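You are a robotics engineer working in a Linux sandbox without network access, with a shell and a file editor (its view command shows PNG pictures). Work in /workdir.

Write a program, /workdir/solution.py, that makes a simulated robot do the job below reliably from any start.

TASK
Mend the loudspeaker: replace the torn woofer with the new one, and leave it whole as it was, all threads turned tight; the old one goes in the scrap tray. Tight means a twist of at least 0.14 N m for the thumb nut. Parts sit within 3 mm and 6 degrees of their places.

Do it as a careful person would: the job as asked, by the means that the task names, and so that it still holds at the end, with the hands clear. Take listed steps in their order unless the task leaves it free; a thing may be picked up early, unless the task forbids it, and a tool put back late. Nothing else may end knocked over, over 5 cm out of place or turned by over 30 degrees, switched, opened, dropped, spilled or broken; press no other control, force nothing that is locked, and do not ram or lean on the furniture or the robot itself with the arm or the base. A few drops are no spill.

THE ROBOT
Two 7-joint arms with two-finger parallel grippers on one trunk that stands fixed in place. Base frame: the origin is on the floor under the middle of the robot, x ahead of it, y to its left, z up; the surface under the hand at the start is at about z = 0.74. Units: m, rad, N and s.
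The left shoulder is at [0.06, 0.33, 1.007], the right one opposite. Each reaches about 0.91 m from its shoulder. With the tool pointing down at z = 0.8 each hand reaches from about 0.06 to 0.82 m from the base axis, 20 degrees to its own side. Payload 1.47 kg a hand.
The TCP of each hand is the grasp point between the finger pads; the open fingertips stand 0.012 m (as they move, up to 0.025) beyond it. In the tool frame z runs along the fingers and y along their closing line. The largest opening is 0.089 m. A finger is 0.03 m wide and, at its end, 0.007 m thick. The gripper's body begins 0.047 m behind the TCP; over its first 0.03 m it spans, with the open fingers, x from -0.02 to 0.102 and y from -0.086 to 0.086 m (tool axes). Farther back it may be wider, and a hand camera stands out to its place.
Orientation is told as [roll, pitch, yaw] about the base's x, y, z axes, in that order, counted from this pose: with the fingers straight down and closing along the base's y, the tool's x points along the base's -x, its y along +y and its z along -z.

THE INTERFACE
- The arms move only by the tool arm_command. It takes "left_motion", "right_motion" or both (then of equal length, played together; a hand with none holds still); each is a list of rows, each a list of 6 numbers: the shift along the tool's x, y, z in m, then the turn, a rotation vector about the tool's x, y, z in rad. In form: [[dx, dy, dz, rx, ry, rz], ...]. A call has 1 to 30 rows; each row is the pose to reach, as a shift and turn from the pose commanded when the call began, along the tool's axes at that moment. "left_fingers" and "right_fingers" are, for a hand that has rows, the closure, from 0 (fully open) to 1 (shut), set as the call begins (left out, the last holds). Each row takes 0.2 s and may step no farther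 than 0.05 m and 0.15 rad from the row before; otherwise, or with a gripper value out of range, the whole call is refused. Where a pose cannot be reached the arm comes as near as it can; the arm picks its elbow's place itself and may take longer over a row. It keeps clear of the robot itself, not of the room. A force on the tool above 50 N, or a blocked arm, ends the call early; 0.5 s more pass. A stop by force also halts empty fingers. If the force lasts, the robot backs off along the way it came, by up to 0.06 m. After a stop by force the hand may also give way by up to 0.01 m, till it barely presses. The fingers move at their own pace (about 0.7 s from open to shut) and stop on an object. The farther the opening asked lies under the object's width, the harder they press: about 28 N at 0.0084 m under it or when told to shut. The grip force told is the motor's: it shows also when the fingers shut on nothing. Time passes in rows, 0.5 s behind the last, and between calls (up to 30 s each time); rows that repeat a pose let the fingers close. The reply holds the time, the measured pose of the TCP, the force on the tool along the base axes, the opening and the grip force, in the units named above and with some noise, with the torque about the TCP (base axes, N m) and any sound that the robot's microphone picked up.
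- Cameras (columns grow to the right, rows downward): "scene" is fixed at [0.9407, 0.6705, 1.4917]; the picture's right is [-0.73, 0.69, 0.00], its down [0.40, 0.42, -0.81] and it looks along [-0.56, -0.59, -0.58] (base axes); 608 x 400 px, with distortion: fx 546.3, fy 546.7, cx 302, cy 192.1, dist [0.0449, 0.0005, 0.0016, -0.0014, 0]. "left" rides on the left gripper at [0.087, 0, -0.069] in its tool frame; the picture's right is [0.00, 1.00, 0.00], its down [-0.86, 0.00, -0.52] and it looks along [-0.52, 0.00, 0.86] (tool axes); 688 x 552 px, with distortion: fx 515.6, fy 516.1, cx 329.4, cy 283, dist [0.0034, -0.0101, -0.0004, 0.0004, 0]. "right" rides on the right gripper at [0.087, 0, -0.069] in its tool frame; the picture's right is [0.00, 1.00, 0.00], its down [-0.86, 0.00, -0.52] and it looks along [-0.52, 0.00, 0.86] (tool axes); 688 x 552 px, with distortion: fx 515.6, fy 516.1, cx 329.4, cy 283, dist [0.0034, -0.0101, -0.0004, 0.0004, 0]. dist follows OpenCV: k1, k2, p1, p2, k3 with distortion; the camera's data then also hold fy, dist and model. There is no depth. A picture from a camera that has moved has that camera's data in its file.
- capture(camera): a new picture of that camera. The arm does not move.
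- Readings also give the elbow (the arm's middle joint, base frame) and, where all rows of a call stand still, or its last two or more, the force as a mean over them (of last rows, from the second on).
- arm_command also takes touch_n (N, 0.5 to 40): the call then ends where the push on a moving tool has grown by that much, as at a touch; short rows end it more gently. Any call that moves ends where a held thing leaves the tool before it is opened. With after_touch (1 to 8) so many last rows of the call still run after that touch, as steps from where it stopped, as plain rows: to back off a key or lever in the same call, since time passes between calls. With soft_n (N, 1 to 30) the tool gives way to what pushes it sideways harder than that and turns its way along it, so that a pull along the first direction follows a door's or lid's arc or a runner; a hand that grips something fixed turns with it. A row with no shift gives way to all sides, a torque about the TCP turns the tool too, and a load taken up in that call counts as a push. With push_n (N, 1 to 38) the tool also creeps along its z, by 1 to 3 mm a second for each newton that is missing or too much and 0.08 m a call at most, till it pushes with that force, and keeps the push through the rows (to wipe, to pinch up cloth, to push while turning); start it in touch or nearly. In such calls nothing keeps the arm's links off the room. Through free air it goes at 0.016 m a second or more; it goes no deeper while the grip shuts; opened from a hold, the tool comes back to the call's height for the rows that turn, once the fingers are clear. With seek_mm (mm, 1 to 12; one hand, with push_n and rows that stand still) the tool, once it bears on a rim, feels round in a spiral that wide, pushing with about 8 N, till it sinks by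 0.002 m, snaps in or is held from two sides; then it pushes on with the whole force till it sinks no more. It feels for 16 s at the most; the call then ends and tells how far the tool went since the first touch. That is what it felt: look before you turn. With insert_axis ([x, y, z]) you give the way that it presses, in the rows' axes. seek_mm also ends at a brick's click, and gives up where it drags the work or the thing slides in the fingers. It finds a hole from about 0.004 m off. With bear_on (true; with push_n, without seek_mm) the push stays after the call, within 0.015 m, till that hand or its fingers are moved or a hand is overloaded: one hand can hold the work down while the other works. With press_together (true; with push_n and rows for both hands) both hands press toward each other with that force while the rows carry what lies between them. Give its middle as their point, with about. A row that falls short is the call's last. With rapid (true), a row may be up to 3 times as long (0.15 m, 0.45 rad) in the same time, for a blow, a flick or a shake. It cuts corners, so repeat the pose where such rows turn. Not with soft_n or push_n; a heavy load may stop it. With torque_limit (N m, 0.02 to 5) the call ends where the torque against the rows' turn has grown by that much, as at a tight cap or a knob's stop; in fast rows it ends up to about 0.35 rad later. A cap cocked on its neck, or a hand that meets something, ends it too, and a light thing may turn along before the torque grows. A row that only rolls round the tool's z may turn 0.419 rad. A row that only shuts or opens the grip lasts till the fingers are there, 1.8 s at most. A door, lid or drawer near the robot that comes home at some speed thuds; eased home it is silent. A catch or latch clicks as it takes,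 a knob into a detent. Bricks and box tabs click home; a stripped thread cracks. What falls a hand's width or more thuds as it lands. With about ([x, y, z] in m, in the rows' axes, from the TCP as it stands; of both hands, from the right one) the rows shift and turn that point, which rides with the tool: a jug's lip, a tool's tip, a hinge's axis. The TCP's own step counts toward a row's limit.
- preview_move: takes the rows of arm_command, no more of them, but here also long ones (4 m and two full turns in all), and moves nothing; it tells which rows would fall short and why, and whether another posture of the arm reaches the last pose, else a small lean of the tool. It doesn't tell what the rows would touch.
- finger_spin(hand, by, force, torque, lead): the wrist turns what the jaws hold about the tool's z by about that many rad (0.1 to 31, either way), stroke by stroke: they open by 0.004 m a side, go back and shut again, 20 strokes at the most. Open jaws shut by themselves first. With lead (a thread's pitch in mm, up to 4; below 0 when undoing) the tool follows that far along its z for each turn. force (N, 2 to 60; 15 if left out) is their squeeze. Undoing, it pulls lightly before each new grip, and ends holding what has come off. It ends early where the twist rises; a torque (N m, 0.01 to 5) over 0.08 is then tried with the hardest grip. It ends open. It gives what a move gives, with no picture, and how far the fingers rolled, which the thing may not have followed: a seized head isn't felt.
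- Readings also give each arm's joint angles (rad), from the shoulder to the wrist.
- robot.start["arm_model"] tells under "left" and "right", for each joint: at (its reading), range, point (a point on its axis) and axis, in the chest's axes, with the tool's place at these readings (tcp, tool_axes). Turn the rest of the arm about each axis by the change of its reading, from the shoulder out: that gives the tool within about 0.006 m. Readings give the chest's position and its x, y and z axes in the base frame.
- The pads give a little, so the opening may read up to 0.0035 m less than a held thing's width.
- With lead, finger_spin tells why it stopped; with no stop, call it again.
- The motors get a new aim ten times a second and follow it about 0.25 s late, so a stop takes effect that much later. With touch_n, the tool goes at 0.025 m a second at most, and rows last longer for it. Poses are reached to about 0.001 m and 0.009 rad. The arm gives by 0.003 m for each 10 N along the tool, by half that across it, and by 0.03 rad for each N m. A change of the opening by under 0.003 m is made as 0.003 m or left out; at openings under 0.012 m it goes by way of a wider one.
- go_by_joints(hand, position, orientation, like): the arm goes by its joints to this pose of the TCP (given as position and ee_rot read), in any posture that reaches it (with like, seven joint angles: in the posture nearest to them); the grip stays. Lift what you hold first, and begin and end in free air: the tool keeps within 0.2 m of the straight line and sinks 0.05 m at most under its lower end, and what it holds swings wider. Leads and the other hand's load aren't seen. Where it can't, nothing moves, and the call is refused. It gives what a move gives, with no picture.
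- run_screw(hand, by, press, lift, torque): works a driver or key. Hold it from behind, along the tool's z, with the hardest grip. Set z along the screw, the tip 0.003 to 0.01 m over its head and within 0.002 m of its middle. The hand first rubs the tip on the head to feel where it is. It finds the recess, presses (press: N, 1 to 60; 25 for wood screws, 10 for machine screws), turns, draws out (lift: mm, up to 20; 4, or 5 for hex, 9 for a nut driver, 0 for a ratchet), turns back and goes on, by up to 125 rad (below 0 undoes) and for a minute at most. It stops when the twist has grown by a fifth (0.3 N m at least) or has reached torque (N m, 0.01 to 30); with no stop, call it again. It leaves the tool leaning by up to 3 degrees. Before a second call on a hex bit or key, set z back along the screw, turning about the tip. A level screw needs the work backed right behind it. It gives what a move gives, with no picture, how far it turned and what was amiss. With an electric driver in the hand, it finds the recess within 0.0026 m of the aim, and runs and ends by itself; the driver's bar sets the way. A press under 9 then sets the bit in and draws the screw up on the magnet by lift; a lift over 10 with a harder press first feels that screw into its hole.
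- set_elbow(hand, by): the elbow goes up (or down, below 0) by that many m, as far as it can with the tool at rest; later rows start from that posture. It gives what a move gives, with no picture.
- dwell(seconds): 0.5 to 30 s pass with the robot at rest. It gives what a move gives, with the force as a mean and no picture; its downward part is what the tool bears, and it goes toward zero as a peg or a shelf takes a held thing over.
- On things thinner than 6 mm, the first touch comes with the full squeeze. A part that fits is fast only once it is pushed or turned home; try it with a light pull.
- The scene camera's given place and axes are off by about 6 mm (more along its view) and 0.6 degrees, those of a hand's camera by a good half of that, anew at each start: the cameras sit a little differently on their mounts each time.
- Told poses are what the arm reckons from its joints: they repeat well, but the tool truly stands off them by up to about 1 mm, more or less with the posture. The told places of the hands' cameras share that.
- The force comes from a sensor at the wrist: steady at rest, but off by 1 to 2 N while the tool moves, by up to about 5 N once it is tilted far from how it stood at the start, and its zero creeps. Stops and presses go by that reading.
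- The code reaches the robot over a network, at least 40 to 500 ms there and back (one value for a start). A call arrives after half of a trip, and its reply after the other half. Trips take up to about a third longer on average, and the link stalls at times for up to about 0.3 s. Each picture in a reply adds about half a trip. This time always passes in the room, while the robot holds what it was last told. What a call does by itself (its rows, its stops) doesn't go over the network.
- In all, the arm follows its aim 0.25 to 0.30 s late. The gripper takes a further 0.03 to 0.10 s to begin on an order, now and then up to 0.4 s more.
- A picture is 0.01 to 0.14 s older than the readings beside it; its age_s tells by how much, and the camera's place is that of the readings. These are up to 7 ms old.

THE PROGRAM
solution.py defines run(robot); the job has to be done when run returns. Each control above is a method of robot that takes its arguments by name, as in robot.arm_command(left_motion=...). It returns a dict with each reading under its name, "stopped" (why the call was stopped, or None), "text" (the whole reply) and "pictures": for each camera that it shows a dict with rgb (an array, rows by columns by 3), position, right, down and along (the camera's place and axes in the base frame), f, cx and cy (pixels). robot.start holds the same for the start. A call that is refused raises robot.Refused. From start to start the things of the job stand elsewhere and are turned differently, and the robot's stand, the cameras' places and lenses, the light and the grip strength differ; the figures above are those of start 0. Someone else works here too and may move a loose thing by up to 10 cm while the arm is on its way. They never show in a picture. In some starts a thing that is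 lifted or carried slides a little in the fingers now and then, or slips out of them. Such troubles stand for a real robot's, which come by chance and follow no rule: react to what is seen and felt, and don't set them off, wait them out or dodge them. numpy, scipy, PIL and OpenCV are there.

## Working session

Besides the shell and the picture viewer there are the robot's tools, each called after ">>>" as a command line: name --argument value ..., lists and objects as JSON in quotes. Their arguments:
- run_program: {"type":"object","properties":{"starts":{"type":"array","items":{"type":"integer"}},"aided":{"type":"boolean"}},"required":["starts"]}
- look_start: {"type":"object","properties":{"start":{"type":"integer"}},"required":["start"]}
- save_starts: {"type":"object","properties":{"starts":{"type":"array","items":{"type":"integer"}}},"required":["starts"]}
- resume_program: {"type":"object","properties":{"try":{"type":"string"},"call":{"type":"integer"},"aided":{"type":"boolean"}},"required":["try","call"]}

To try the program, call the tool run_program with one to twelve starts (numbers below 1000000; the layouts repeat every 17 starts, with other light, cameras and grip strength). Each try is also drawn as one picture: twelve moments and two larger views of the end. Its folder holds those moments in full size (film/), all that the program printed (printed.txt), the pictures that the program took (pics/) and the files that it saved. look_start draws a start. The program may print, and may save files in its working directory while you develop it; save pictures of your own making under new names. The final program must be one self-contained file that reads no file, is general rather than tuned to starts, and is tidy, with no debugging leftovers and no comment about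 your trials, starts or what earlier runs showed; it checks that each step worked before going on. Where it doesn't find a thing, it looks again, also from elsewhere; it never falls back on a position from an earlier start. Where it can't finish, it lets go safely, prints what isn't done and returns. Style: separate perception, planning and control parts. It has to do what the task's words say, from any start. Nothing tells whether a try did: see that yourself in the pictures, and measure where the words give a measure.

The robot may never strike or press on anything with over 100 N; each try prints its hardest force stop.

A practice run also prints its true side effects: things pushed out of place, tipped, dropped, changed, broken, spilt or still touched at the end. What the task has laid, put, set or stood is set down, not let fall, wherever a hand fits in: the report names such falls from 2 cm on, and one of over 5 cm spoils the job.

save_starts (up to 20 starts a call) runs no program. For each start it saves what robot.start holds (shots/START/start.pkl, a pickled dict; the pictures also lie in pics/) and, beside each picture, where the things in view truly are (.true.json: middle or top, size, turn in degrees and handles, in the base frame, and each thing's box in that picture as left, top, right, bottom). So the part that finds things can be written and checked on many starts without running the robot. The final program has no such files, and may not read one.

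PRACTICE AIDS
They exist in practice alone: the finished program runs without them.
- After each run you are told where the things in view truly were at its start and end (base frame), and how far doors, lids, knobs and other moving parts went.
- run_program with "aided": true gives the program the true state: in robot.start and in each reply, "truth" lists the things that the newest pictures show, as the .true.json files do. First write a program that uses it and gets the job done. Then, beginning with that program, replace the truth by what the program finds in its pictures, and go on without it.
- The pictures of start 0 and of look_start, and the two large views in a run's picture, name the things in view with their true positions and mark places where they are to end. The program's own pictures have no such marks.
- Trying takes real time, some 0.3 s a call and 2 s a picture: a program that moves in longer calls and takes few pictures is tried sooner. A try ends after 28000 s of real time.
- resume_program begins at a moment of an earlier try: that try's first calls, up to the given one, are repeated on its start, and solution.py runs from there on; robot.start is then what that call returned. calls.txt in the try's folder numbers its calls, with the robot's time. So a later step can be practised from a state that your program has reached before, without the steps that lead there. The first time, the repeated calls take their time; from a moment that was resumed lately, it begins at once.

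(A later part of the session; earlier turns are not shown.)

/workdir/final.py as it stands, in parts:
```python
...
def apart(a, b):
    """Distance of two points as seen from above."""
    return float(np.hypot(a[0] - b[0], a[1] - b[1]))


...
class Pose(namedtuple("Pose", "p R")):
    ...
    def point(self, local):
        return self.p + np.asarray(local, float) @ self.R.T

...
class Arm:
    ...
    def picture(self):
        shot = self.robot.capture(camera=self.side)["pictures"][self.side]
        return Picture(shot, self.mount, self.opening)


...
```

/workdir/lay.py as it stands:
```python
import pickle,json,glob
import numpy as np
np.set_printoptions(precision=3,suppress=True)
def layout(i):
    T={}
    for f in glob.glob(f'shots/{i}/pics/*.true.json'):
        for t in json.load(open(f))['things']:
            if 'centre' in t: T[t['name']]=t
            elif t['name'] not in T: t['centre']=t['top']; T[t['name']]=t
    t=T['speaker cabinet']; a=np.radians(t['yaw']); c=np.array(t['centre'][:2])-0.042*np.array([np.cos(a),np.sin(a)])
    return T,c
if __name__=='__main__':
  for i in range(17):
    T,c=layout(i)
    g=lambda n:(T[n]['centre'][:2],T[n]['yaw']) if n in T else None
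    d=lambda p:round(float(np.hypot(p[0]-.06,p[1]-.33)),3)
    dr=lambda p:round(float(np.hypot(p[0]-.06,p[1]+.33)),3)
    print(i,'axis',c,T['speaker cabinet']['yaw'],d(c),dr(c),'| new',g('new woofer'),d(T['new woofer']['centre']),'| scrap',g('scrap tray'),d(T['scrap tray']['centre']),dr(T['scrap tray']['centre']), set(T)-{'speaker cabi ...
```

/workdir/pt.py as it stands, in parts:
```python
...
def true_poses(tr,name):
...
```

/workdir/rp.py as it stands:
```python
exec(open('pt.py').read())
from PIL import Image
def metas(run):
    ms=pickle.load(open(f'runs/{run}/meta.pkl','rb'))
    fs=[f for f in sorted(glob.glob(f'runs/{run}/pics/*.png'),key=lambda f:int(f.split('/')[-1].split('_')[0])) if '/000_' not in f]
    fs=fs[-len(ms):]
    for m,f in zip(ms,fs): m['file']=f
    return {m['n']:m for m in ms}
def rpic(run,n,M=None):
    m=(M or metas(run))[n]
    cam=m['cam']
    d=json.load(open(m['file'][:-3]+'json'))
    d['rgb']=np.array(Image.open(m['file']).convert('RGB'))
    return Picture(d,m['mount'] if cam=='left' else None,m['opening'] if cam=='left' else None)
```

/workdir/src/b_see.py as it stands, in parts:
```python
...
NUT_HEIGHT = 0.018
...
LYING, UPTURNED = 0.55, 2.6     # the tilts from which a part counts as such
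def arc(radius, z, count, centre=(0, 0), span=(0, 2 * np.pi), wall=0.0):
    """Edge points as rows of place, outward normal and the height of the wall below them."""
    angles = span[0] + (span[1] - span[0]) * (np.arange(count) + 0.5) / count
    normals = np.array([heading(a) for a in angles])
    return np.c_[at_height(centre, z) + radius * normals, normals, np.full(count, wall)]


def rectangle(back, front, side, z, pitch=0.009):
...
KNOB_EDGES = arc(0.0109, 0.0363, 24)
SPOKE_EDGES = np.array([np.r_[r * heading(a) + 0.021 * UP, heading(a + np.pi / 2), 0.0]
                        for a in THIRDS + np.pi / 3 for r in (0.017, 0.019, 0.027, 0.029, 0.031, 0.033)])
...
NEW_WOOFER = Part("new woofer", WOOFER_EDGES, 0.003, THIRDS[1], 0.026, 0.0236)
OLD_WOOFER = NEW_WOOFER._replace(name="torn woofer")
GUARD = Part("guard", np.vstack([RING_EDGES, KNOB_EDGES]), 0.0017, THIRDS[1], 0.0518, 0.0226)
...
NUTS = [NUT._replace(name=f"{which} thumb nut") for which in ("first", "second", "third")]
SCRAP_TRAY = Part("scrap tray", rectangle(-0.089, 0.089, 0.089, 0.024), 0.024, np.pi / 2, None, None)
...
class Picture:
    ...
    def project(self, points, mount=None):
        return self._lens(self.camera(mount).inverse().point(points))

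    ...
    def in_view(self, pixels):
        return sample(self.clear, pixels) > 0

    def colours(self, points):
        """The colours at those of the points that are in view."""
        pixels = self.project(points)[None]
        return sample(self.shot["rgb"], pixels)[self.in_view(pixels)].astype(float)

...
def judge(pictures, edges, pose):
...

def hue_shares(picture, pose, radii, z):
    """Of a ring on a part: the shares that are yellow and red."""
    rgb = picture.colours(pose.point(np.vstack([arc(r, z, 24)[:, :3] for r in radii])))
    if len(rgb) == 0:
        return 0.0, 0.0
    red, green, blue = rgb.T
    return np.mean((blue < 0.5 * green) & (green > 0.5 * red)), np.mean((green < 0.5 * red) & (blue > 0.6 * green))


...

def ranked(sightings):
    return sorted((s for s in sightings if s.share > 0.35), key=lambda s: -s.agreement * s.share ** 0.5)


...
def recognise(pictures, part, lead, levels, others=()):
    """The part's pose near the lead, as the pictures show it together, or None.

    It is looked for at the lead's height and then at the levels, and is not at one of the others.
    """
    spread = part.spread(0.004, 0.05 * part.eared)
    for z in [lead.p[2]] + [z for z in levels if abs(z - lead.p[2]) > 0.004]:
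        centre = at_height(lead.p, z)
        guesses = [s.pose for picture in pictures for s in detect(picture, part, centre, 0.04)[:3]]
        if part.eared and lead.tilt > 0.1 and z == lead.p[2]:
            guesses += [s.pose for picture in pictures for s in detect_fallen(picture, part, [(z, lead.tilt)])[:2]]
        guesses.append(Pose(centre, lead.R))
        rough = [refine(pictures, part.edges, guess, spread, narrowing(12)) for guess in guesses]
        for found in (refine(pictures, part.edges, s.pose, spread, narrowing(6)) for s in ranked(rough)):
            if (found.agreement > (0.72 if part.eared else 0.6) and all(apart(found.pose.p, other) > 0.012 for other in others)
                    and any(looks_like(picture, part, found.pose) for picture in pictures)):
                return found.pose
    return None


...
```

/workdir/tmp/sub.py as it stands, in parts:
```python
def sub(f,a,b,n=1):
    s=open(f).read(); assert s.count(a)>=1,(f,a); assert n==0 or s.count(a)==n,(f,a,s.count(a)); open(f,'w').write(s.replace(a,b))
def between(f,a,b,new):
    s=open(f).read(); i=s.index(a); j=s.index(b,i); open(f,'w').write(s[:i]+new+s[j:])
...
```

```bash
cd /workdir && cat src/e_bench.py
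```

```text
# --------------------------------------------------------------------------
# Control: looking for things, picking them up and putting them down
# --------------------------------------------------------------------------

RIGHT_REST = np.array([0.25, -0.45, 1.1])
LOOKOUT = np.array([0.40, 0.36, 1.2])
WORKSPACE = np.array([0.55, 0.1, TABLE_Z])
SWEEP = ((0.6, 0.4), (0.6, 0.1), (0.55, -0.2), (0.35, -0.1), (0.35, 0.3))
NUT_OPENING = 0.028


class Bench:
    """The left arm at the table, with what it knows of the things there."""

    def __init__(self, robot):
        self.robot = robot
        self.arm = Arm(robot, "left")
        self.baffle = TABLE_Z + CABINET_HEIGHT
        self.cabinet = None
        self.places = {}        # by name: where a thing was last seen or left
        self.rests = {}         # by name: where a woofer or the guard can be put back
        self.views, self.viewed, self.viewpoint = [], None, None
        self.setbacks = 0

    # Looking

    def hop(self, target, opening=None, height=None):
        """Rise to travelling height, go across, and come down to the target."""
        arm, height = self.arm, height or self.baffle + CRUISE
        if arm.aim.p[2] < height - 0.005:
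            arm.move(within_reach(Pose(at_height(arm.aim.p, height), arm.aim.R)))
        over = within_reach(Pose(at_height(target.p, max(height, target.p[2])), target.R))
        arm.follow([within_reach(pose) for pose in arm.path(over, 0.025 if arm.load else 0.035)], opening)
        if np.linalg.norm(over.p - target.p) > 0.0001 and arm.feel(target, 10, stride=0.005):
            raise Trouble("the hand met something on its way down")

    def view(self, point, height, wrist):
        self.hop(viewing_pose(point, height, wrist), OPEN)
        return self.arm.picture()

    def two_views(self, pose):
        """Close pictures of a part from two sides; the last ones, if they will do and the arm has not stirred since."""
        if (self.viewpoint is not self.arm.aim or np.linalg.norm(pose.p - self.viewed.p) > 0.1
                or viewing_wrists(pose) != viewing_wrists(self.viewed)):
            height = max(CRUISE, self.baffle + CRUISE - pose.p[2])
            wrists = sorted(viewing_wrists(pose), key=lambda wrist: abs(wrist - self.arm.wrist))
            self.views = [self.view(pose.p, height, wrist) for wrist in wrists]
            self.viewed, self.viewpoint = pose, self.arm.aim
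        return self.views

    def scene(self):
        self.hop(upright_hand(LOOKOUT))
        return Picture(self.robot.capture(camera="scene")["pictures"]["scene"])

    def survey(self, near):
        """Ever wider views, each with the middle and the radius of the ground that it shows."""
        if near is not None:
            for wrist in (2.3, 0.2, -1.9):
                yield self.view(at_height(near.p, self.baffle), 0.22, wrist), near.p, 0.17
        yield self.scene(), WORKSPACE, 0.55
        for point in SWEEP:
            yield self.view(at_height(point, self.baffle), 0.25, 2.3 * (point[0] > 0.5)), point, 0.25

    def levels(self, part):
        """The heights at which the part may stand."""
        table = self.baffle - CABINET_HEIGHT
        if part is SCRAP_TRAY:
            return [table]
        if part.name == CABINET.name:
            return [self.baffle]
        if part in NUTS or part is GUARD:
            return [self.baffle + 0.004, table + 0.002]
        return [table + WOOFER_DEPTH + 0.002, self.baffle, self.baffle + WOOFER_DEPTH]

    def attitudes(self, part):
        """Height and tilt for each way in which a woofer or the guard may lie after a fall."""
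        floors = self.baffle - CABINET_HEIGHT, self.baffle
        on_rim = [(floor + 0.06 * np.sin(tilt), tilt) for floor in floors for tilt in (0.0, 0.2, 0.4, 0.8, 1.2)]
        if part is GUARD:
            return on_rim + [(floor + KNOB_TOP, np.pi) for floor in floors]
        return on_rim + [(floor + WOOFER_DEPTH, tilt) for floor in floors for tilt in (0.0, 0.2, 0.4)]

    def leads(self, part):
        """Poses at which the part may be, the likeliest first."""
        near = self.places.get(part.name)
        if near is not None:
            yield near
        for picture, centre, radius in self.survey(near):
            seen = ranked(s for z in self.levels(part) for s in detect(picture, part, at_height(centre, z), radius))
            yield from (s.pose for s in seen[:4] if s.agreement > 0.5)
            if part.eared and near is not None:
                seen = detect_fallen(picture, part, self.attitudes(part))
                yield from (s.pose for s in seen[:2] if s.agreement > 0.55)

    def other_nuts(self, nut):
        return [self.places[other.name].p for other in NUTS if other is not nut and other.name in self.places]

    def find(self, part):
        others = self.other_nuts(part) if part in NUTS else []
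        for lead in self.leads(part):
            if all(apart(lead.p, other) > 0.012 for other in others):
                pose = recognise(self.two_views(lead), part, lead, self.levels(part), others)
                if pose is not None:
                    self.places[part.name] = part.turned_like(pose, self.places.get(part.name, pose).yaw)
                    return self.places[part.name]
        raise Trouble(f"the {part.name} is nowhere to be seen")

    def look_at_cabinet(self):
        pose = self.find(CABINET)
        if apart(pose.p, self.viewed.p) > 0.02:
            self.viewpoint = None
            pose = self.find(CABINET)
        pose = cabinet_exactly(self.views, Pose.level(at_height(pose.p, self.baffle), pose.yaw))
        for name, place in self.places.items():
            if from_cabinet(self.cabinet, place.p) < 0:
                self.places[name] = pose @ self.cabinet.inverse() @ place
        self.cabinet = self.places[CABINET.name] = pose

    def free_place(self):
        table = TableMap(self.cabinet)
        nearest_x = min(pose.p[0] for pose in self.places.values())
        beyond = self.cabinet.shifted([0.05, 0.15, 0.0])
        for picture, _, _ in self.survey(beyond):
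            table.add(picture)
            place = table_place(table, nearest_x)
            if place is not None:
                return place
        raise Trouble("there is no free place on the table")

    # Getting ready

    def clear_the_way(self):
        right = Arm(self.robot, "right")
        right.follow(line(right.aim, Pose(RIGHT_REST, right.aim.R), 0.035, 0.0))
        self.arm.straighten(LOOKOUT)

    def mend_posture(self):
        if self.arm.elbow_swing() > 0.08:
            self.hop(upright_hand(LOOKOUT), OPEN)
            self.arm.straighten(LOOKOUT)

    def calibrate(self):
        """Fit the hand camera's mount to views of the loudspeaker from all sides, and feel its height."""
        arm = self.arm
        for lead in self.leads(LOUDSPEAKER):
            far = self.view(at_height(lead.p, self.baffle), 0.19, 0.0)
            rough = detect(far, LOUDSPEAKER, at_height(lead.p, self.baffle), 0.06)
            if not rough or rough[0].agreement < 0.5:
                continue
            guess = Pose.level(at_height(rough[0].pose.p, self.baffle), rough[0].pose.yaw)
            pictures = [far] + [self.view(guess.p, CRUISE, wrist) for wrist in (-2.4, -0.8, 0.8, 2.4)]
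            found = refine(pictures, LOUDSPEAKER.edges, guess, CABINET.spread(1e-5), narrowing(20), calibrate=True)
            if found.agreement > 0.7:
                break
        else:
            raise Trouble("the loudspeaker is nowhere to be seen")
        knob = Pose.level(found.pose.p + (FLANGE + KNOB_TOP + fingertip(0.0)) * UP, arm.aim.yaw)
        arm.fingers(0.0)
        arm.move(knob.lifted(0.015))
        if not arm.feel(knob.lifted(-0.015), 2.5) or abs(arm.pose.p[2] - knob.p[2]) > 0.01:
            raise Trouble("the guard's knob is not where it was seen")
        self.baffle += arm.pose.p[2] - knob.p[2] + 0.0005
        guess = Pose(at_height(found.pose.p, self.baffle), found.pose.R)
        found = refine(pictures, LOUDSPEAKER.edges, guess, CABINET.spread(1e-5), narrowing(8), calibrate=True)
        arm.mount = far.mount
        self.cabinet = self.places[CABINET.name] = found.pose

    # Handling

    def margin(self):
        """The reach to keep in hand; more after a setback."""
        return 0.002 + 0.008 * (self.setbacks % 3)

    def close_on(self, part, pose, spin, lean=0.0):
        """Come down on the part, with a last look from close by, and shut the fingers. Gives its pose."""
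        arm = self.arm
        self.hop(grip_pose(part, pose, spin, lean).lifted(0.04), part.width + (0.008 if part in NUTS else 0.011))
        seen = refine([arm.picture()], part.edges, pose, part.spread(0.0001), narrowing(8))
        if seen.agreement < 0.5:
            raise Trouble(f"the {part.name} is no longer where it was")
        grip = grip_pose(part, seen.pose, spin, lean)
        arm.settle(grip.lifted(0.025))
        if not arm.feel(grip, 5, stride=0.004):
            arm.settle(grip)
        elif np.linalg.norm(arm.pose.p - grip.p) > 0.003:
            raise Trouble(f"the fingers met something on the way to the {part.name}")
        arm.grip(part)
        return seen.pose

    def pick(self, part, pose, spin, lean=0.0):
        arm = self.arm
        if pose.tilt < 0.04:
            pose = Pose.level(pose.p, pose.yaw)
        pose = self.close_on(part, pose, spin, lean)
        hold = arm.pose.inverse() @ pose
        hold = hold.shifted([0, -hold.p[1], 0])
        seen = pose_in_hand(arm.picture(), part, arm.pose, arm.pose @ hold)
        bias = seen.pose.inverse() @ arm.pose @ hold
        if seen.agreement > 0.8 and np.linalg.norm(bias.p) > 0.004:
            raise Trouble(f"the {part.name} is not well in the fingers")
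        if seen.agreement < 0.5 or np.linalg.norm(bias.p) > 0.003 or bias.tilt > 0.1:
            bias = Pose.level(np.zeros(3))
        arm.load = Load(part, hold, bias)
        if arm.feel(arm.aim.shifted(0.016 * UP), 14, stride=0.004):
            arm.move(arm.aim.shifted([0, 0, -0.001]))
            arm.load = None
            raise Trouble(f"the {part.name} is caught")

    def held_pose(self):
        return self.arm.pose @ self.arm.load.hold

    def hand_for(self, pose):
        return pose @ self.arm.load.hold.inverse()

    def check_hold(self):
        """Look whether the load has slid in the fingers, and allow for it. Tells whether it has."""
        arm = self.arm
        part, hold, bias = arm.load
        seen = pose_in_hand(arm.picture(), part, arm.pose, arm.pose @ hold @ bias.inverse())
        now = arm.pose.inverse() @ seen.pose @ bias
        change = hold.inverse() @ now
        slid = seen.agreement > 0.45 and (np.linalg.norm(change.p) > 0.0015 or change.tilt > 0.02)
        if slid:
            arm.load = Load(part, now, bias)
        return slid

    def carry(self, target, gap):
        """Take the held woofer or guard, clear over the nuts, to gap above the target."""
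        part, hold, _ = self.arm.load
        clear = self.baffle + NUT_HEIGHT + 0.012 + (0.0 if part is GUARD else WOOFER_DEPTH)
        over = Pose(at_height(target.p, clear if gap is None else target.p[2] + gap), target.R)
        self.hop(self.hand_for(over), height=clear - (target.R @ hold.R.T @ hold.p)[2])
        if self.check_hold():
            self.arm.move(self.hand_for(over))

    def let_go(self):
        arm, part = self.arm, self.arm.load.part
        self.places[part.name], arm.load = self.held_pose(), None
        arm.fingers(part.width + (0.008 if part in NUTS else 0.011))
        arm.move(arm.aim.lifted(0.035))

    def lower_on(self, target, force):
        """Lower the load till it bears on something. Gives the gap that is left above the target."""
        for _ in range(2):
            touched = self.arm.feel(self.hand_for(target.lifted(-0.007)), force)
            gap = self.held_pose().p[2] - target.p[2]
            if not touched:
                raise Trouble(f"there is nothing under the {self.arm.load.part.name}")
            if gap < 0.002:
                break
        return gap

    def set_down(self, point):
        """Stand the held woofer or guard at the point."""
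        part, hold, _ = self.arm.load
        target = standing_pose(point, hold, self.cabinet)
        self.carry(target, 0.035)
        if self.arm.feel(self.hand_for(target.lifted(0.007)), 4, stride=0.004) or self.lower_on(target, 3) > 0.007:
            raise Trouble(f"something is in the way under the {part.name}")
        self.let_go()

    def seat(self, seat):
        """Put the held woofer or guard down over the studs."""
        arm, part = self.arm, self.arm.load.part
        hover = Pose(at_height(seat.p, self.baffle + STUD_HEIGHT + 0.004), seat.R)
        self.carry(seat, None)
        if arm.feel(self.hand_for(hover), 4, stride=0.004):
            raise Trouble(f"something is in the way under the {part.name}")
        self.check_hold()
        arm.settle(self.hand_for(hover))
        if not arm.feel(self.hand_for(seat.lifted(-0.005)), 4):
            raise Trouble(f"there is nothing under the {part.name}")
        if self.held_pose().p[2] - seat.p[2] > 0.0015:
            arm.play([STILL] * 3, push_n=8, seek_mm=3)
        if self.held_pose().p[2] - seat.p[2] > 0.003:
            raise Trouble(f"the {part.name} does not go down over the studs")
        self.let_go()

    def turn_over(self, guard, place):
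        """Pinch the upturned guard by an ear, roll it half round, and lay it down at the place."""
        arm, high = self.arm, self.baffle + 0.15
        side, take, leave = turning_plan(guard, place, self.cabinet)
        self.hop(take.lifted(0.05), 0.03)
        arm.settle(take.lifted(0.04))
        if arm.feel(take, 4, stride=0.004):
            raise Trouble("the fingers met something on the way to the guard's ear")
        arm.fingers(0.018)
        arm.move(take.shifted(0.08 * UP).lifted(-0.045), stride=0.01, opening=0.0)
        self.places[GUARD.name] = Pose.level(place)
        self.hop(slanting_hand(at_height(place, high), bearing(place), side), height=high)
        arm.play([[0, 0, 0, 0, 0, -side * np.pi * share] for share in np.arange(1, 13) / 12])
        self.hop(leave.shifted(0.08 * UP).lifted(-0.045), height=high)
        arm.fingers(0.03)
        arm.feel(leave, 4, stride=0.003)
        arm.move(arm.aim.shifted(0.035 * at_height(leave.R[:, 2], 0.0)), stride=0.003)

    def set_right(self, part, pose):
        """Bring a woofer or the guard that has fallen over or far off to a free place. Tells whether it had."""
        if pose.tilt < LYING and reaching_lean(part, pose.p, self.margin() - 0.005) == 0:
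            return False
        place = self.free_place()
        self.rests[part.name] = Pose.level(place + (part is not GUARD) * WOOFER_DEPTH * UP)
        if part is GUARD and pose.tilt > UPTURNED:
            self.turn_over(pose, place)
            return True
        if pose.tilt < LYING:
            self.pick_far(part, pose)
        else:
            self.pick(part, pose, *lying_grips(part, pose, self.cabinet)[self.setbacks // 2 % 3])
            self.arm.move(within_reach(self.arm.aim.shifted(0.04 * UP)))
            self.check_hold()
        self.set_down(self.rests[part.name].p)
        return True

    def obstacles(self, nut):
        """What the fingers must keep clear of on the baffle."""
        return ([(stud, 0.003) for stud in self.cabinet.point(STUDS)] + [(self.cabinet.p, 0.04)]
                + [(other, 0.011) for other in self.other_nuts(nut)])

    def pick_far(self, part, pose):
        """Pick up a part that stands too far off for an upright hand. Tells whether it does."""
        lean = reaching_lean(part, pose.p, self.margin() - 0.005)
        if lean is None:
            raise Trouble(f"the {part.name} is out of reach")
        if lean > 0:
            self.pick(part, pose, upright_hand(pose.p).yaw - pose.yaw, lean)
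        return lean > 0

    def pick_nut(self, nut, pose, wrist):
        """After a setback the nut is taken from another side."""
        if abs(pose.p[2] - self.baffle) < 0.003:
            pose = Pose(at_height(pose.p, self.baffle), pose.R)
        yaw = nut_yaw(pose.p, wrist - self.setbacks % 3, self.cabinet, self.obstacles(nut))
        self.pick(nut, pose, yaw - pose.yaw)

    def upright_load(self, point, yaw):
        """The held part standing upright at the point, with the hand at the yaw given."""
        return Pose.level(point, yaw - self.arm.load.hold.inverse().yaw)

    def carry_nut(self, point, yaw):
        """Take the held nut round the guard to the point, where the hand has the yaw given."""
        arm = self.arm
        way = way_round(self.cabinet, self.held_pose().p, point)
        for index, waypoint in enumerate(way + [point]):
            hand = self.hand_for(self.upright_load(waypoint, yaw if index else arm.aim.yaw))
            if arm.feel(within_reach(hand, 0.01), 5 if index else 12, stride=0.005):
                self.check_hold()
                raise Trouble(f"the {arm.load.part.name} met something on its way")

    def park_nut(self):
        """Stand the held nut on the baffle; after repeated setbacks, at another place."""
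        nut = self.arm.load.part
        places = parking_places(self.cabinet, self.held_pose().p, self.other_nuts(nut))
        if not places:
            raise Trouble("there is no room for a nut on the baffle")
        place = places[self.setbacks // 3 % len(places)]
        self.carry_nut(place + 0.006 * UP, nut_yaw(place, self.arm.wrist, self.cabinet, self.obstacles(nut)))
        if self.lower_on(Pose(place, self.held_pose().R), 2) > 0.006:
            raise Trouble(f"something is in the way under the {nut.name}")
        self.let_go()

    def free_hand(self):
        """After a trouble: put back what is still held, or note where it fell."""
        arm = self.arm
        if arm.load and arm.opening < arm.load.part.width / 2:
            self.places[arm.load.part.name], arm.load = self.held_pose(), None
        if arm.load is None:
            if arm.opening < NUT_OPENING - 0.003:
                arm.fingers(NUT_OPENING + 0.003)
            return
        part = arm.load.part
        if part in NUTS:
            self.park_nut()
        elif from_cabinet(self.cabinet, self.rests[part.name].p) < 0:
            self.seat(self.rests[part.name])
        else:
            self.set_down(self.rests[part.name].p)

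    def withdraw(self):
        """Let go of anything on whatever is below it, and take the hand clear."""
        arm = self.arm
        if arm.load and arm.opening > arm.load.part.width / 2:
            arm.feel(Pose(at_height(arm.aim.p, self.baffle - CABINET_HEIGHT + 0.02), arm.aim.R), 3, stride=0.003)
            self.let_go()
        arm.load = None
        self.free_hand()
        self.hop(upright_hand(LOOKOUT), OPEN)
```

```bash
cd /workdir && cat src/f_job.py; cat mk.sh; cat tmp/sub.py; cat tmp/u6.py
```

```text
# --------------------------------------------------------------------------
# Control: the thumb nuts' threads
# --------------------------------------------------------------------------

LOWEST_GRIP = 0.0425        # TCP over the baffle; lower down the fingertips meet the guard
CLEAR_OF_NUT = 0.017        # how far the hand rises from its grip to turn back
SNUG, TIGHT = 0.08, 0.22    # N m
MOST_STROKES = 16


class Thread:
    """Wrist strokes on a nut that stands on its stud. way is 1 to undo it and -1 to do it up."""

    def __init__(self, bench, nut, point, way):
        self.bench, self.arm, self.nut, self.way = bench, bench.arm, nut, way
        self.axis, self.foot = at_height(point, bench.baffle), point[2] - bench.baffle
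        outward = point - bench.cabinet.p
        self.start, self.span = stroke_range(self.arm.middle_yaw(point), np.arctan2(outward[1], outward[0]), way)
        self.turned = 0.0
        self.free_twist = 0.0

    def grip_pose(self):
        return Pose.level(self.axis + max(LOWEST_GRIP, self.foot + NUT.grip + 0.002) * UP, self.start)

    def come_down(self):
        arm, grip = self.arm, self.grip_pose()
        arm.settle(grip.lifted(CLEAR_OF_NUT))
        self.free_twist = arm.twist
        if arm.feel(grip, 6, stride=0.004) and arm.pose.p[2] > grip.p[2] + 0.002:
            raise Trouble(f"the fingers met something on the way to the {self.nut.name}")
        arm.grip(self.nut)

    def take_hold(self):
        self.bench.hop(self.grip_pose().lifted(0.03), NUT_OPENING)
        self.come_down()

    def stroke(self, angle, **options):
        """Turn the nut, following its thread. Tells whether a stop that was asked for ended the stroke."""
        arm, before = self.arm, self.arm.pose.yaw
        count = int(abs(angle) / 0.41) + 1
        rows = [np.array([0, 0, PITCH * a / (2 * np.pi), 0, 0, a]) for a in angle * np.arange(1, count + 1) / count]
        stopped = arm.play(rows, **options)
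        if arm.opening < NUT.width / 2:
            raise Trouble(f"the {self.nut.name} slipped out of the fingers")
        angle = self.way * ((self.way * (arm.pose.yaw - before) + 0.3) % (2 * np.pi) - 0.3) if stopped else angle
        self.turned += angle
        self.foot = np.clip(self.foot + PITCH * angle / (2 * np.pi), NUT_SEAT, NUT_LOOSE)
        return stopped

    def regrip(self):
        """Open, turn back clear over the guard, and take the nut again."""
        arm = self.arm
        arm.fingers(NUT_OPENING)
        back, self.turned = -self.turned, 0.0
        back += wrap(self.start - arm.aim.yaw - back)
        count = int(abs(back) / 0.41) + 1
        arm.play([[0, 0, CLEAR_OF_NUT, 0, 0, a] for a in back * np.arange(count + 1) / count])
        self.come_down()

    def lifts_off(self):
        """Pull lightly. Tells whether the nut has come along."""
        arm = self.arm
        if arm.feel(arm.aim.lifted(0.007), 4, stride=0.002):
            return False
        arm.load = Load(self.nut, Pose.level([0, 0, -NUT.grip - 0.002]), Pose.level(np.zeros(3)))
        return True

    def undo(self):
        """Ends with the nut off its stud, in the fingers."""
        self.take_hold()
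        for _ in range(MOST_STROKES):
            self.stroke(self.span)
            if self.lifts_off():
                return
            self.regrip()
        raise Trouble(f"the {self.nut.name} does not come off")

    def engage(self):
        """With the fingers on a nut that rests on its stud: start the thread, or else take the nut up again."""
        arm = self.arm
        arm.load = None
        arm.move(arm.aim.lifted(-0.001))
        if not self.stroke(max(self.span, -4.5), torque_limit=SNUG) and self.lifts_off():
            raise Trouble(f"the {self.nut.name} did not take the thread")

    def tighten(self):
        """Turn on in small steps, reading the twist at rest. Gives the highest twist."""
        twists = []
        while len(twists) < 16 and max(twists, default=0.0) < TIGHT:
            self.stroke(-0.06)
            twists.append(self.arm.twist - self.free_twist)
        return max(twists)

    def do_up(self):
        """Ends with the nut tight and the fingers open."""
        arm = self.arm
        self.take_hold()
        if self.foot > NUT_LOOSE - 0.002:
            self.engage()
            self.regrip()
        for _ in range(MOST_STROKES):
            snug = self.stroke(self.span, torque_limit=SNUG)
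            self.regrip()
            if not snug:
                continue
            twist = self.tighten()
            if SNUG < twist < TIGHT:
                self.regrip()
                arm.fingers(NUT_OPENING)
                arm.call("finger_spin", hand=arm.side, by=2.0, lead=1000 * PITCH, force=50, torque=TIGHT)
                twist = TIGHT if "torque asked" in (arm.stopped or "") else twist
            if twist >= TIGHT:
                arm.fingers(NUT_OPENING)
                return arm.move(arm.aim.lifted(0.03))
            self.regrip()
        raise Trouble(f"the {self.nut.name} does not come tight")


# --------------------------------------------------------------------------
# Control: the job
#
# Each step looks first. It tells True if it finds its work done; otherwise it
# acts and is run again, so that everything it does is checked by the next look.
# --------------------------------------------------------------------------

MOST_PASSES = 12


class Repair:
    def __init__(self, robot):
        self.bench = Bench(robot)
        self.home = None            # where the cabinet stood at first
        self.tight = set()

    def steps(self):
        yield "finding the loudspeaker and the new woofer", self.get_ready
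        yield "bringing the nuts within reach", self.draw_near
        for index, nut in enumerate(NUTS):
            yield f"taking off the {nut.name}", partial(self.take_off_nut, index)
        yield "taking off the guard", self.take_off_guard
        yield "putting the torn woofer in the scrap tray", self.scrap_woofer
        yield "fitting the new woofer", partial(self.fit, NEW_WOOFER, 0.0)
        yield "fitting the guard", partial(self.fit, GUARD, FLANGE)
        for index, nut in enumerate(NUTS):
            yield f"tightening the {nut.name}", partial(self.put_on_nut, index)
        yield "seeing that the torn woofer is still in the scrap tray", self.scrap_woofer

    def achieve(self, step):
        reason, self.bench.setbacks = "it would not stay done", 0
        for _ in range(MOST_PASSES):
            try:
                self.bench.free_hand()
                self.bench.mend_posture()
                if step():
                    return
            except Trouble as trouble:
                self.bench.setbacks += 1
                reason = str(trouble)
                print(f"Trouble: {reason}.")
        raise Trouble(reason)

    def get_ready(self):
        bench = self.bench
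        if self.home is None:
            bench.calibrate()
            self.home = bench.cabinet
            bench.places[OLD_WOOFER.name] = self.home
            bench.places[GUARD.name] = self.home.lifted(FLANGE)
            for nut, stud in zip(NUTS, self.home.point(STUDS)):
                bench.places[nut.name] = Pose.level(stud + NUT_SEAT * UP)
        new = NEW_WOOFER.turned_like(bench.find(NEW_WOOFER), self.home.yaw)
        bench.rests[NEW_WOOFER.name] = bench.places[NEW_WOOFER.name] = new
        bench.find(SCRAP_TRAY)
        return True

    def slide_cabinet(self, shift):
        """Draw the whole loudspeaker over the table by the guard's knob."""
        bench, arm = self.bench, self.bench.arm
        guard = bench.cabinet.lifted(FLANGE)
        across = np.arctan2(shift[1], shift[0]) + np.pi / 2 - guard.yaw
        spin = min((across, across + np.pi), key=lambda a: abs(wrist_angle(grip_pose(GUARD, guard, a))))
        bench.close_on(GUARD, guard, spin)
        give = 0.003 * shift / np.linalg.norm(shift)
        arm.move(arm.aim.shifted(shift + give), stride=0.003)
        arm.move(arm.aim.shifted(-give))
        arm.fingers(GUARD.width + 0.011)
        bench.places[CABINET.name] = bench.cabinet.shifted(shift)

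    def draw_near(self):
        self.bench.look_at_cabinet()
        farthest = max(self.bench.cabinet.point(STUDS), key=lambda stud: apart(stud, SHOULDER))
        excess = apart(farthest, SHOULDER) - NUT_REACH
        if excess > 0.002:
            self.slide_cabinet(-(excess + 0.003) * heading(bearing(farthest)))
        return excess <= 0.002

    def look_at_nut(self, index):
        """The foot of a stud, the pose of its nut, and whether the nut is on it."""
        bench = self.bench
        bench.look_at_cabinet()
        stud, nut = bench.cabinet.point(STUDS[index]), NUTS[index]
        pose = bench.places[nut.name] = nut_on_stud(bench.views, stud) or bench.find(nut)
        return stud, pose, apart(pose.p, stud) < 0.004

    def take_off_nut(self, index):
        bench, nut = self.bench, NUTS[index]
        _, pose, on_stud = self.look_at_nut(index)
        if on_stud:
            Thread(bench, nut, pose.p, 1).undo()
        elif is_parked(bench.cabinet, pose.p):
            return True
        elif not bench.pick_far(nut, pose):
            bench.pick_nut(nut, pose, 1.0)
        bench.park_nut()
        return False

    def take_off_guard(self):
        bench = self.bench
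        pose = bench.find(GUARD)
        if from_cabinet(bench.cabinet, pose.p) > 0.06:
            return True
        if bench.set_right(GUARD, pose):
            return False
        place = bench.free_place()
        bench.look_at_cabinet()
        bench.rests[GUARD.name] = bench.cabinet.lifted(FLANGE)
        pose = bench.find(GUARD)
        bench.pick(GUARD, pose, ear_spin(GUARD, pose, None, bench.cabinet))
        bench.set_down(place)
        bench.rests[GUARD.name] = bench.places[GUARD.name]
        return False

    def scrap_woofer(self):
        bench = self.bench
        tray = bench.find(SCRAP_TRAY)
        pose = bench.find(OLD_WOOFER)
        if stands_in(tray, pose):
            return True
        if bench.set_right(OLD_WOOFER, pose):
            return False
        place, lean = scrap_plan(tray, bench.margin())
        if place is None:
            raise Trouble("the scrap tray is out of reach")
        if pose.tilt < 0.04:
            bench.rests[OLD_WOOFER.name] = pose
        bench.pick(OLD_WOOFER, pose, ear_spin(OLD_WOOFER, pose, None, bench.cabinet, lean), lean)
        bench.set_down(place)
        return False

    def fit(self, part, rise):
        bench = self.bench
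        bench.look_at_cabinet()
        seat, pose = bench.cabinet.lifted(rise), bench.find(part)
        if sits_at(part, pose, seat):
            return True
        if bench.set_right(part, pose):
            return False
        if pose.tilt < 0.04 and from_cabinet(bench.cabinet, pose.p) > 0.06:
            bench.rests[part.name] = pose
        bench.pick(part, pose, ear_spin(part, pose, seat, bench.cabinet))
        bench.seat(seat)
        return False

    def put_on_nut(self, index):
        bench, nut = self.bench, NUTS[index]
        stud, pose, on_stud = self.look_at_nut(index)
        if not on_stud:
            self.tight.discard(index)
            if bench.pick_far(nut, pose):
                bench.park_nut()
            else:
                bench.pick_nut(nut, pose, 2.3)
                self.start_nut(nut, stud)
        elif index not in self.tight:
            Thread(bench, nut, pose.p, -1).do_up()
            self.tight.add(index)
        elif pose.p[2] - stud[2] < NUT_SEAT + 0.0015:
            return True
        else:
            Thread(bench, nut, pose.p, 1).undo()
            bench.park_nut()
        return False

    def start_nut(self, nut, stud):
        """Set the held nut on the stud and give it its first turn."""
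        bench, arm = self.bench, self.bench.arm
        thread = Thread(bench, nut, stud + NUT_LOOSE * UP, -1)
        bench.carry_nut(stud + (STUD_HEIGHT + 0.004) * UP, thread.start)
        if bench.check_hold():
            raise Trouble(f"the {nut.name} has slid in the fingers")
        resting = bench.upright_load(stud + NUT_LOOSE * UP, thread.start)
        arm.settle(bench.hand_for(resting.lifted(0.005)))
        bench.lower_on(resting, 2)
        bench.places[nut.name] = resting
        thread.engage()
        arm.fingers(NUT_OPENING)


def run(robot):
    repair = Repair(robot)
    steps = list(repair.steps())
    try:
        repair.bench.clear_the_way()
        while steps:
            repair.achieve(steps[0][1])
            steps.pop(0)
    except Trouble as trouble:
        print(f"Stopped: {trouble}. Not done: " + "; ".join(name for name, _ in steps) + ".")
    try:
        repair.bench.withdraw()
    except Trouble as trouble:
        print(f"The hand could not be taken clear: {trouble}.")
    if not steps:
        print("The loudspeaker is mended and the torn woofer is in the scrap tray.")
#!/bin/bash
cd /workdir; cat src/[a-f]_*.py > final.py
if [ "$1" = final ]; then cp final.py solution.py; else cat final.py src/z_dev.py $1 > solution.py; fi
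python3 -m pyflakes final.py 2>/dev/null; cd tmp && python3 -c "exec(open('../solution.py').read())" && wc -l ../final.py

def sub(f,a,b,n=1):
    s=open(f).read(); assert s.count(a)>=1,(f,a); assert n==0 or s.count(a)==n,(f,a,s.count(a)); open(f,'w').write(s.replace(a,b))
def between(f,a,b,new):
    s=open(f).read(); i=s.index(a); j=s.index(b,i); open(f,'w').write(s[:i]+new+s[j:])
A,B,C,D,E,F,Z=['src/'+n+'.py' for n in ('a_head','b_see','c_plan','d_arm','e_bench','f_job','z_dev')]
exec(open('rp.py').read())
import os
SQ=rectangle(-0.08,0.08,0.08,0.012)[:,:3]
def q(v): return np.percentile(v,[0,10,50,90,100]).round(2) if len(v) else None
def redshare(rgb,k): r,g,b=rgb.T; return np.mean((g<k*r)&(b>0.7*g))
tot={}
for run in sorted(os.listdir('runs')):
    if run[:3] not in sys.argv[1:]: continue
    M=metas(run); o={}
    for k,(n,m) in enumerate(M.items()):
        if not('view' in m['where'] or m['cam']=='scene') or not m['truth']: continue
        if 'put_on_nut' in m['where'] or 'take_off_nut' in m['where']:
            if k%5: continue
        p=rpic(run,n,M)
        for name in ('scrap tray','blue spares tray','new woofer','torn woofer','thumb nut'):
            for pose,tilt in true_poses(m['truth'],name)[:3]:
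                if tilt>3 or (m['cam']=='scene' and 'tray' not in name): continue
                if 'tray' in name:
                    rgb=p.colours(pose.point(SQ))
                    if len(rgb)>0.9*len(SQ): o.setdefault(name,[]).append([redshare(rgb,k) for k in (0.5,0.6,0.7,0.8)])
                elif 'woofer' in name:
                    if 'find' not in m['where']: continue
                    rgb=p.colours(pose.point(np.vstack([arc(r,0,24)[:,:3] for r in (0.03,0.037)])))
                    if len(rgb)>44 and np.linalg.norm(p.told.p-pose.p)<0.37: r,g,b=np.median(rgb,0); o.setdefault(name,[]).append([hue_shares(p,pose,(0.03,0.037),0)[0],b/g,g/r])
                elif 'nut' in m['where']:
                    top=p.colours(pose.point(arc(0.007,NUT_HEIGHT,24)[:,:3]))
                    if len(top)==24 and np.linalg.norm(p.told.p-pose.p)<0.3: r,g,b=np.median(top,0); o.setdefault(name,[]).append([(is_brass(top)|((top[:,0]>245)&(top[:,2]<235))).mean(),b/r,b/g,g/r])
    for k,v in o.items(): tot.setdefault(k,[]).extend(v)
    f=lambda k,c,fn: '%.2f'%fn(np.array(o[k])[:,c]) if k in o else '-'
    print(run,'tray',[f('scrap tray',c,np.median) for c in range(4)],'new',f('new woofer',0,np.median),f('new woofer',1,np.median),f('new woofer',2,np.median),'old',f('torn woofer',0,np.max),f('torn woofer',1,np.median),'nut',[f('thumb nut',c,np.median) for c in range(4)],f('thumb nut',0,np.min))
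for k,v in tot.items(): print(k,len(v),[q(c) for c in np.array(v).T])
```

```bash
cd /workdir && python3 - <<'EOF'
exec(open('tmp/sub.py').read())
between(B,'def hue_shares','def ranked','''def is_yellow(red, green, blue):
    return (blue < 0.6 * green) & (green > 0.5 * red)


def is_red(red, green, blue):
    return (green < 0.7 * red) & (blue > 0.7 * green)


def is_brass(red, green, blue):
    glare = (red > 245) & (blue < 235)
    return glare | (blue < 0.48 * red) & (blue < 0.7 * green) & (green < 1.05 * red)


def looks_like(picture, part, pose):
    """Tell the part from others of a like outline."""
    def share(coloured, *outlines):
        rgb = picture.colours(pose.point(np.vstack(outlines)[:, :3]))
        return np.mean(coloured(*rgb.T)) if len(rgb) else 0.0

    if part is GUARD:
        spokes, knob = (judge([picture], edges, pose).agreement for edges in (SPOKE_EDGES, KNOB_EDGES))
        return spokes > 0.45 if pose.tilt > UPTURNED else spokes > 0.15 and knob > 0.45
    if part is NEW_WOOFER or part is OLD_WOOFER:
        cone = share(is_yellow, arc(0.03, 0.0, 24), arc(0.037, 0.0, 24))
        return cone > 0.4 if part is NEW_WOOFER else cone < 0.2
    if part is SCRAP_TRAY:
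        return share(is_red, rectangle(-0.08, 0.08, 0.08, 0.012)) > 0.35
    if part in NUTS:
        return share(is_brass, arc(0.007, NUT_HEIGHT, 24)) > 0.4
    return True


''')
sub(B,'''            if (found.agreement > (0.72 if part.eared else 0.6) and all(apart(found.pose.p, other) > 0.012 for other in others)
                    and any(''','''            if (found.agreement > (0.72 if part.eared else 0.6)
                    and all(apart(found.pose.p, other) > 0.012 for other in others)
                    and any(''')
EOF
./mk.sh
cat > tmp/u7.py <<'EOF'
exec(open('rp.py').read())
import os
tot={}
P={'scrap tray':SCRAP_TRAY,'new woofer':NEW_WOOFER,'torn woofer':OLD_WOOFER,'thumb nut':NUTS[0]}
for run in sorted(os.listdir('runs')):
    if run[:3] not in sys.argv[1:]: continue
    M=metas(run)
    for k,(n,m) in enumerate(M.items()):
        if not('view' in m['where'] or m['cam']=='scene') or not m['truth']: continue
        if 'put_on_nut' in m['where'] or 'take_off_nut' in m['where']:
            if k%5: continue
        p=rpic(run,n,M)
        for name in ('scrap tray','blue spares tray','new woofer','torn woofer','thumb nut'):
            for pose,tilt in true_poses(m['truth'],name)[:3]:
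                if tilt>3 or (m['cam']=='scene' and 'tray' not in name): continue
                px=p.project(pose.point(arc(0.08 if 'tray' in name else 0.04 if 'woofer' in name else 0.01,0,12)[:,:3]))[None]
                if not p.in_view(px).all(): continue
                if 'woofer' in name and ('find' not in m['where'] or np.linalg.norm(p.told.p-pose.p)>0.37): continue
                if 'nut' in name and ('nut' not in m['where'] or np.linalg.norm(p.told.p-pose.p)>0.3): continue
                for q in (['scrap tray'] if 'tray' in name else ['new woofer','torn woofer'] if 'woofer' in name else [name]):
                    tot.setdefault((name,q),[]).append(bool(looks_like(p,P[q],pose)))
for k,v in tot.items(): print(k,len(v),np.mean(v).round(3))
EOF
time python3 tmp/u7.py 032 012; python3 mock.py | grep -c "is mended"
```

```text
1600 ../final.py
('scrap tray', 'scrap tray') 610 1.0
('blue spares tray', 'scrap tray') 189 0.0
('new woofer', 'new woofer') 290 1.0
('new woofer', 'torn woofer') 290 0.0
('torn woofer', 'new woofer') 291 0.0
('torn woofer', 'torn woofer') 291 1.0
('thumb nut', 'thumb nut') 244 0.992
17
real	1m36.557s
user	1m33.563s
sys	0m2.730s
```

```bash
cd /workdir && ./mk.sh final && cmp final.py solution.py && mkdir -p bak/src_1000 && cp src/* bak/src_1000/
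```

```text
1600 ../final.py
```

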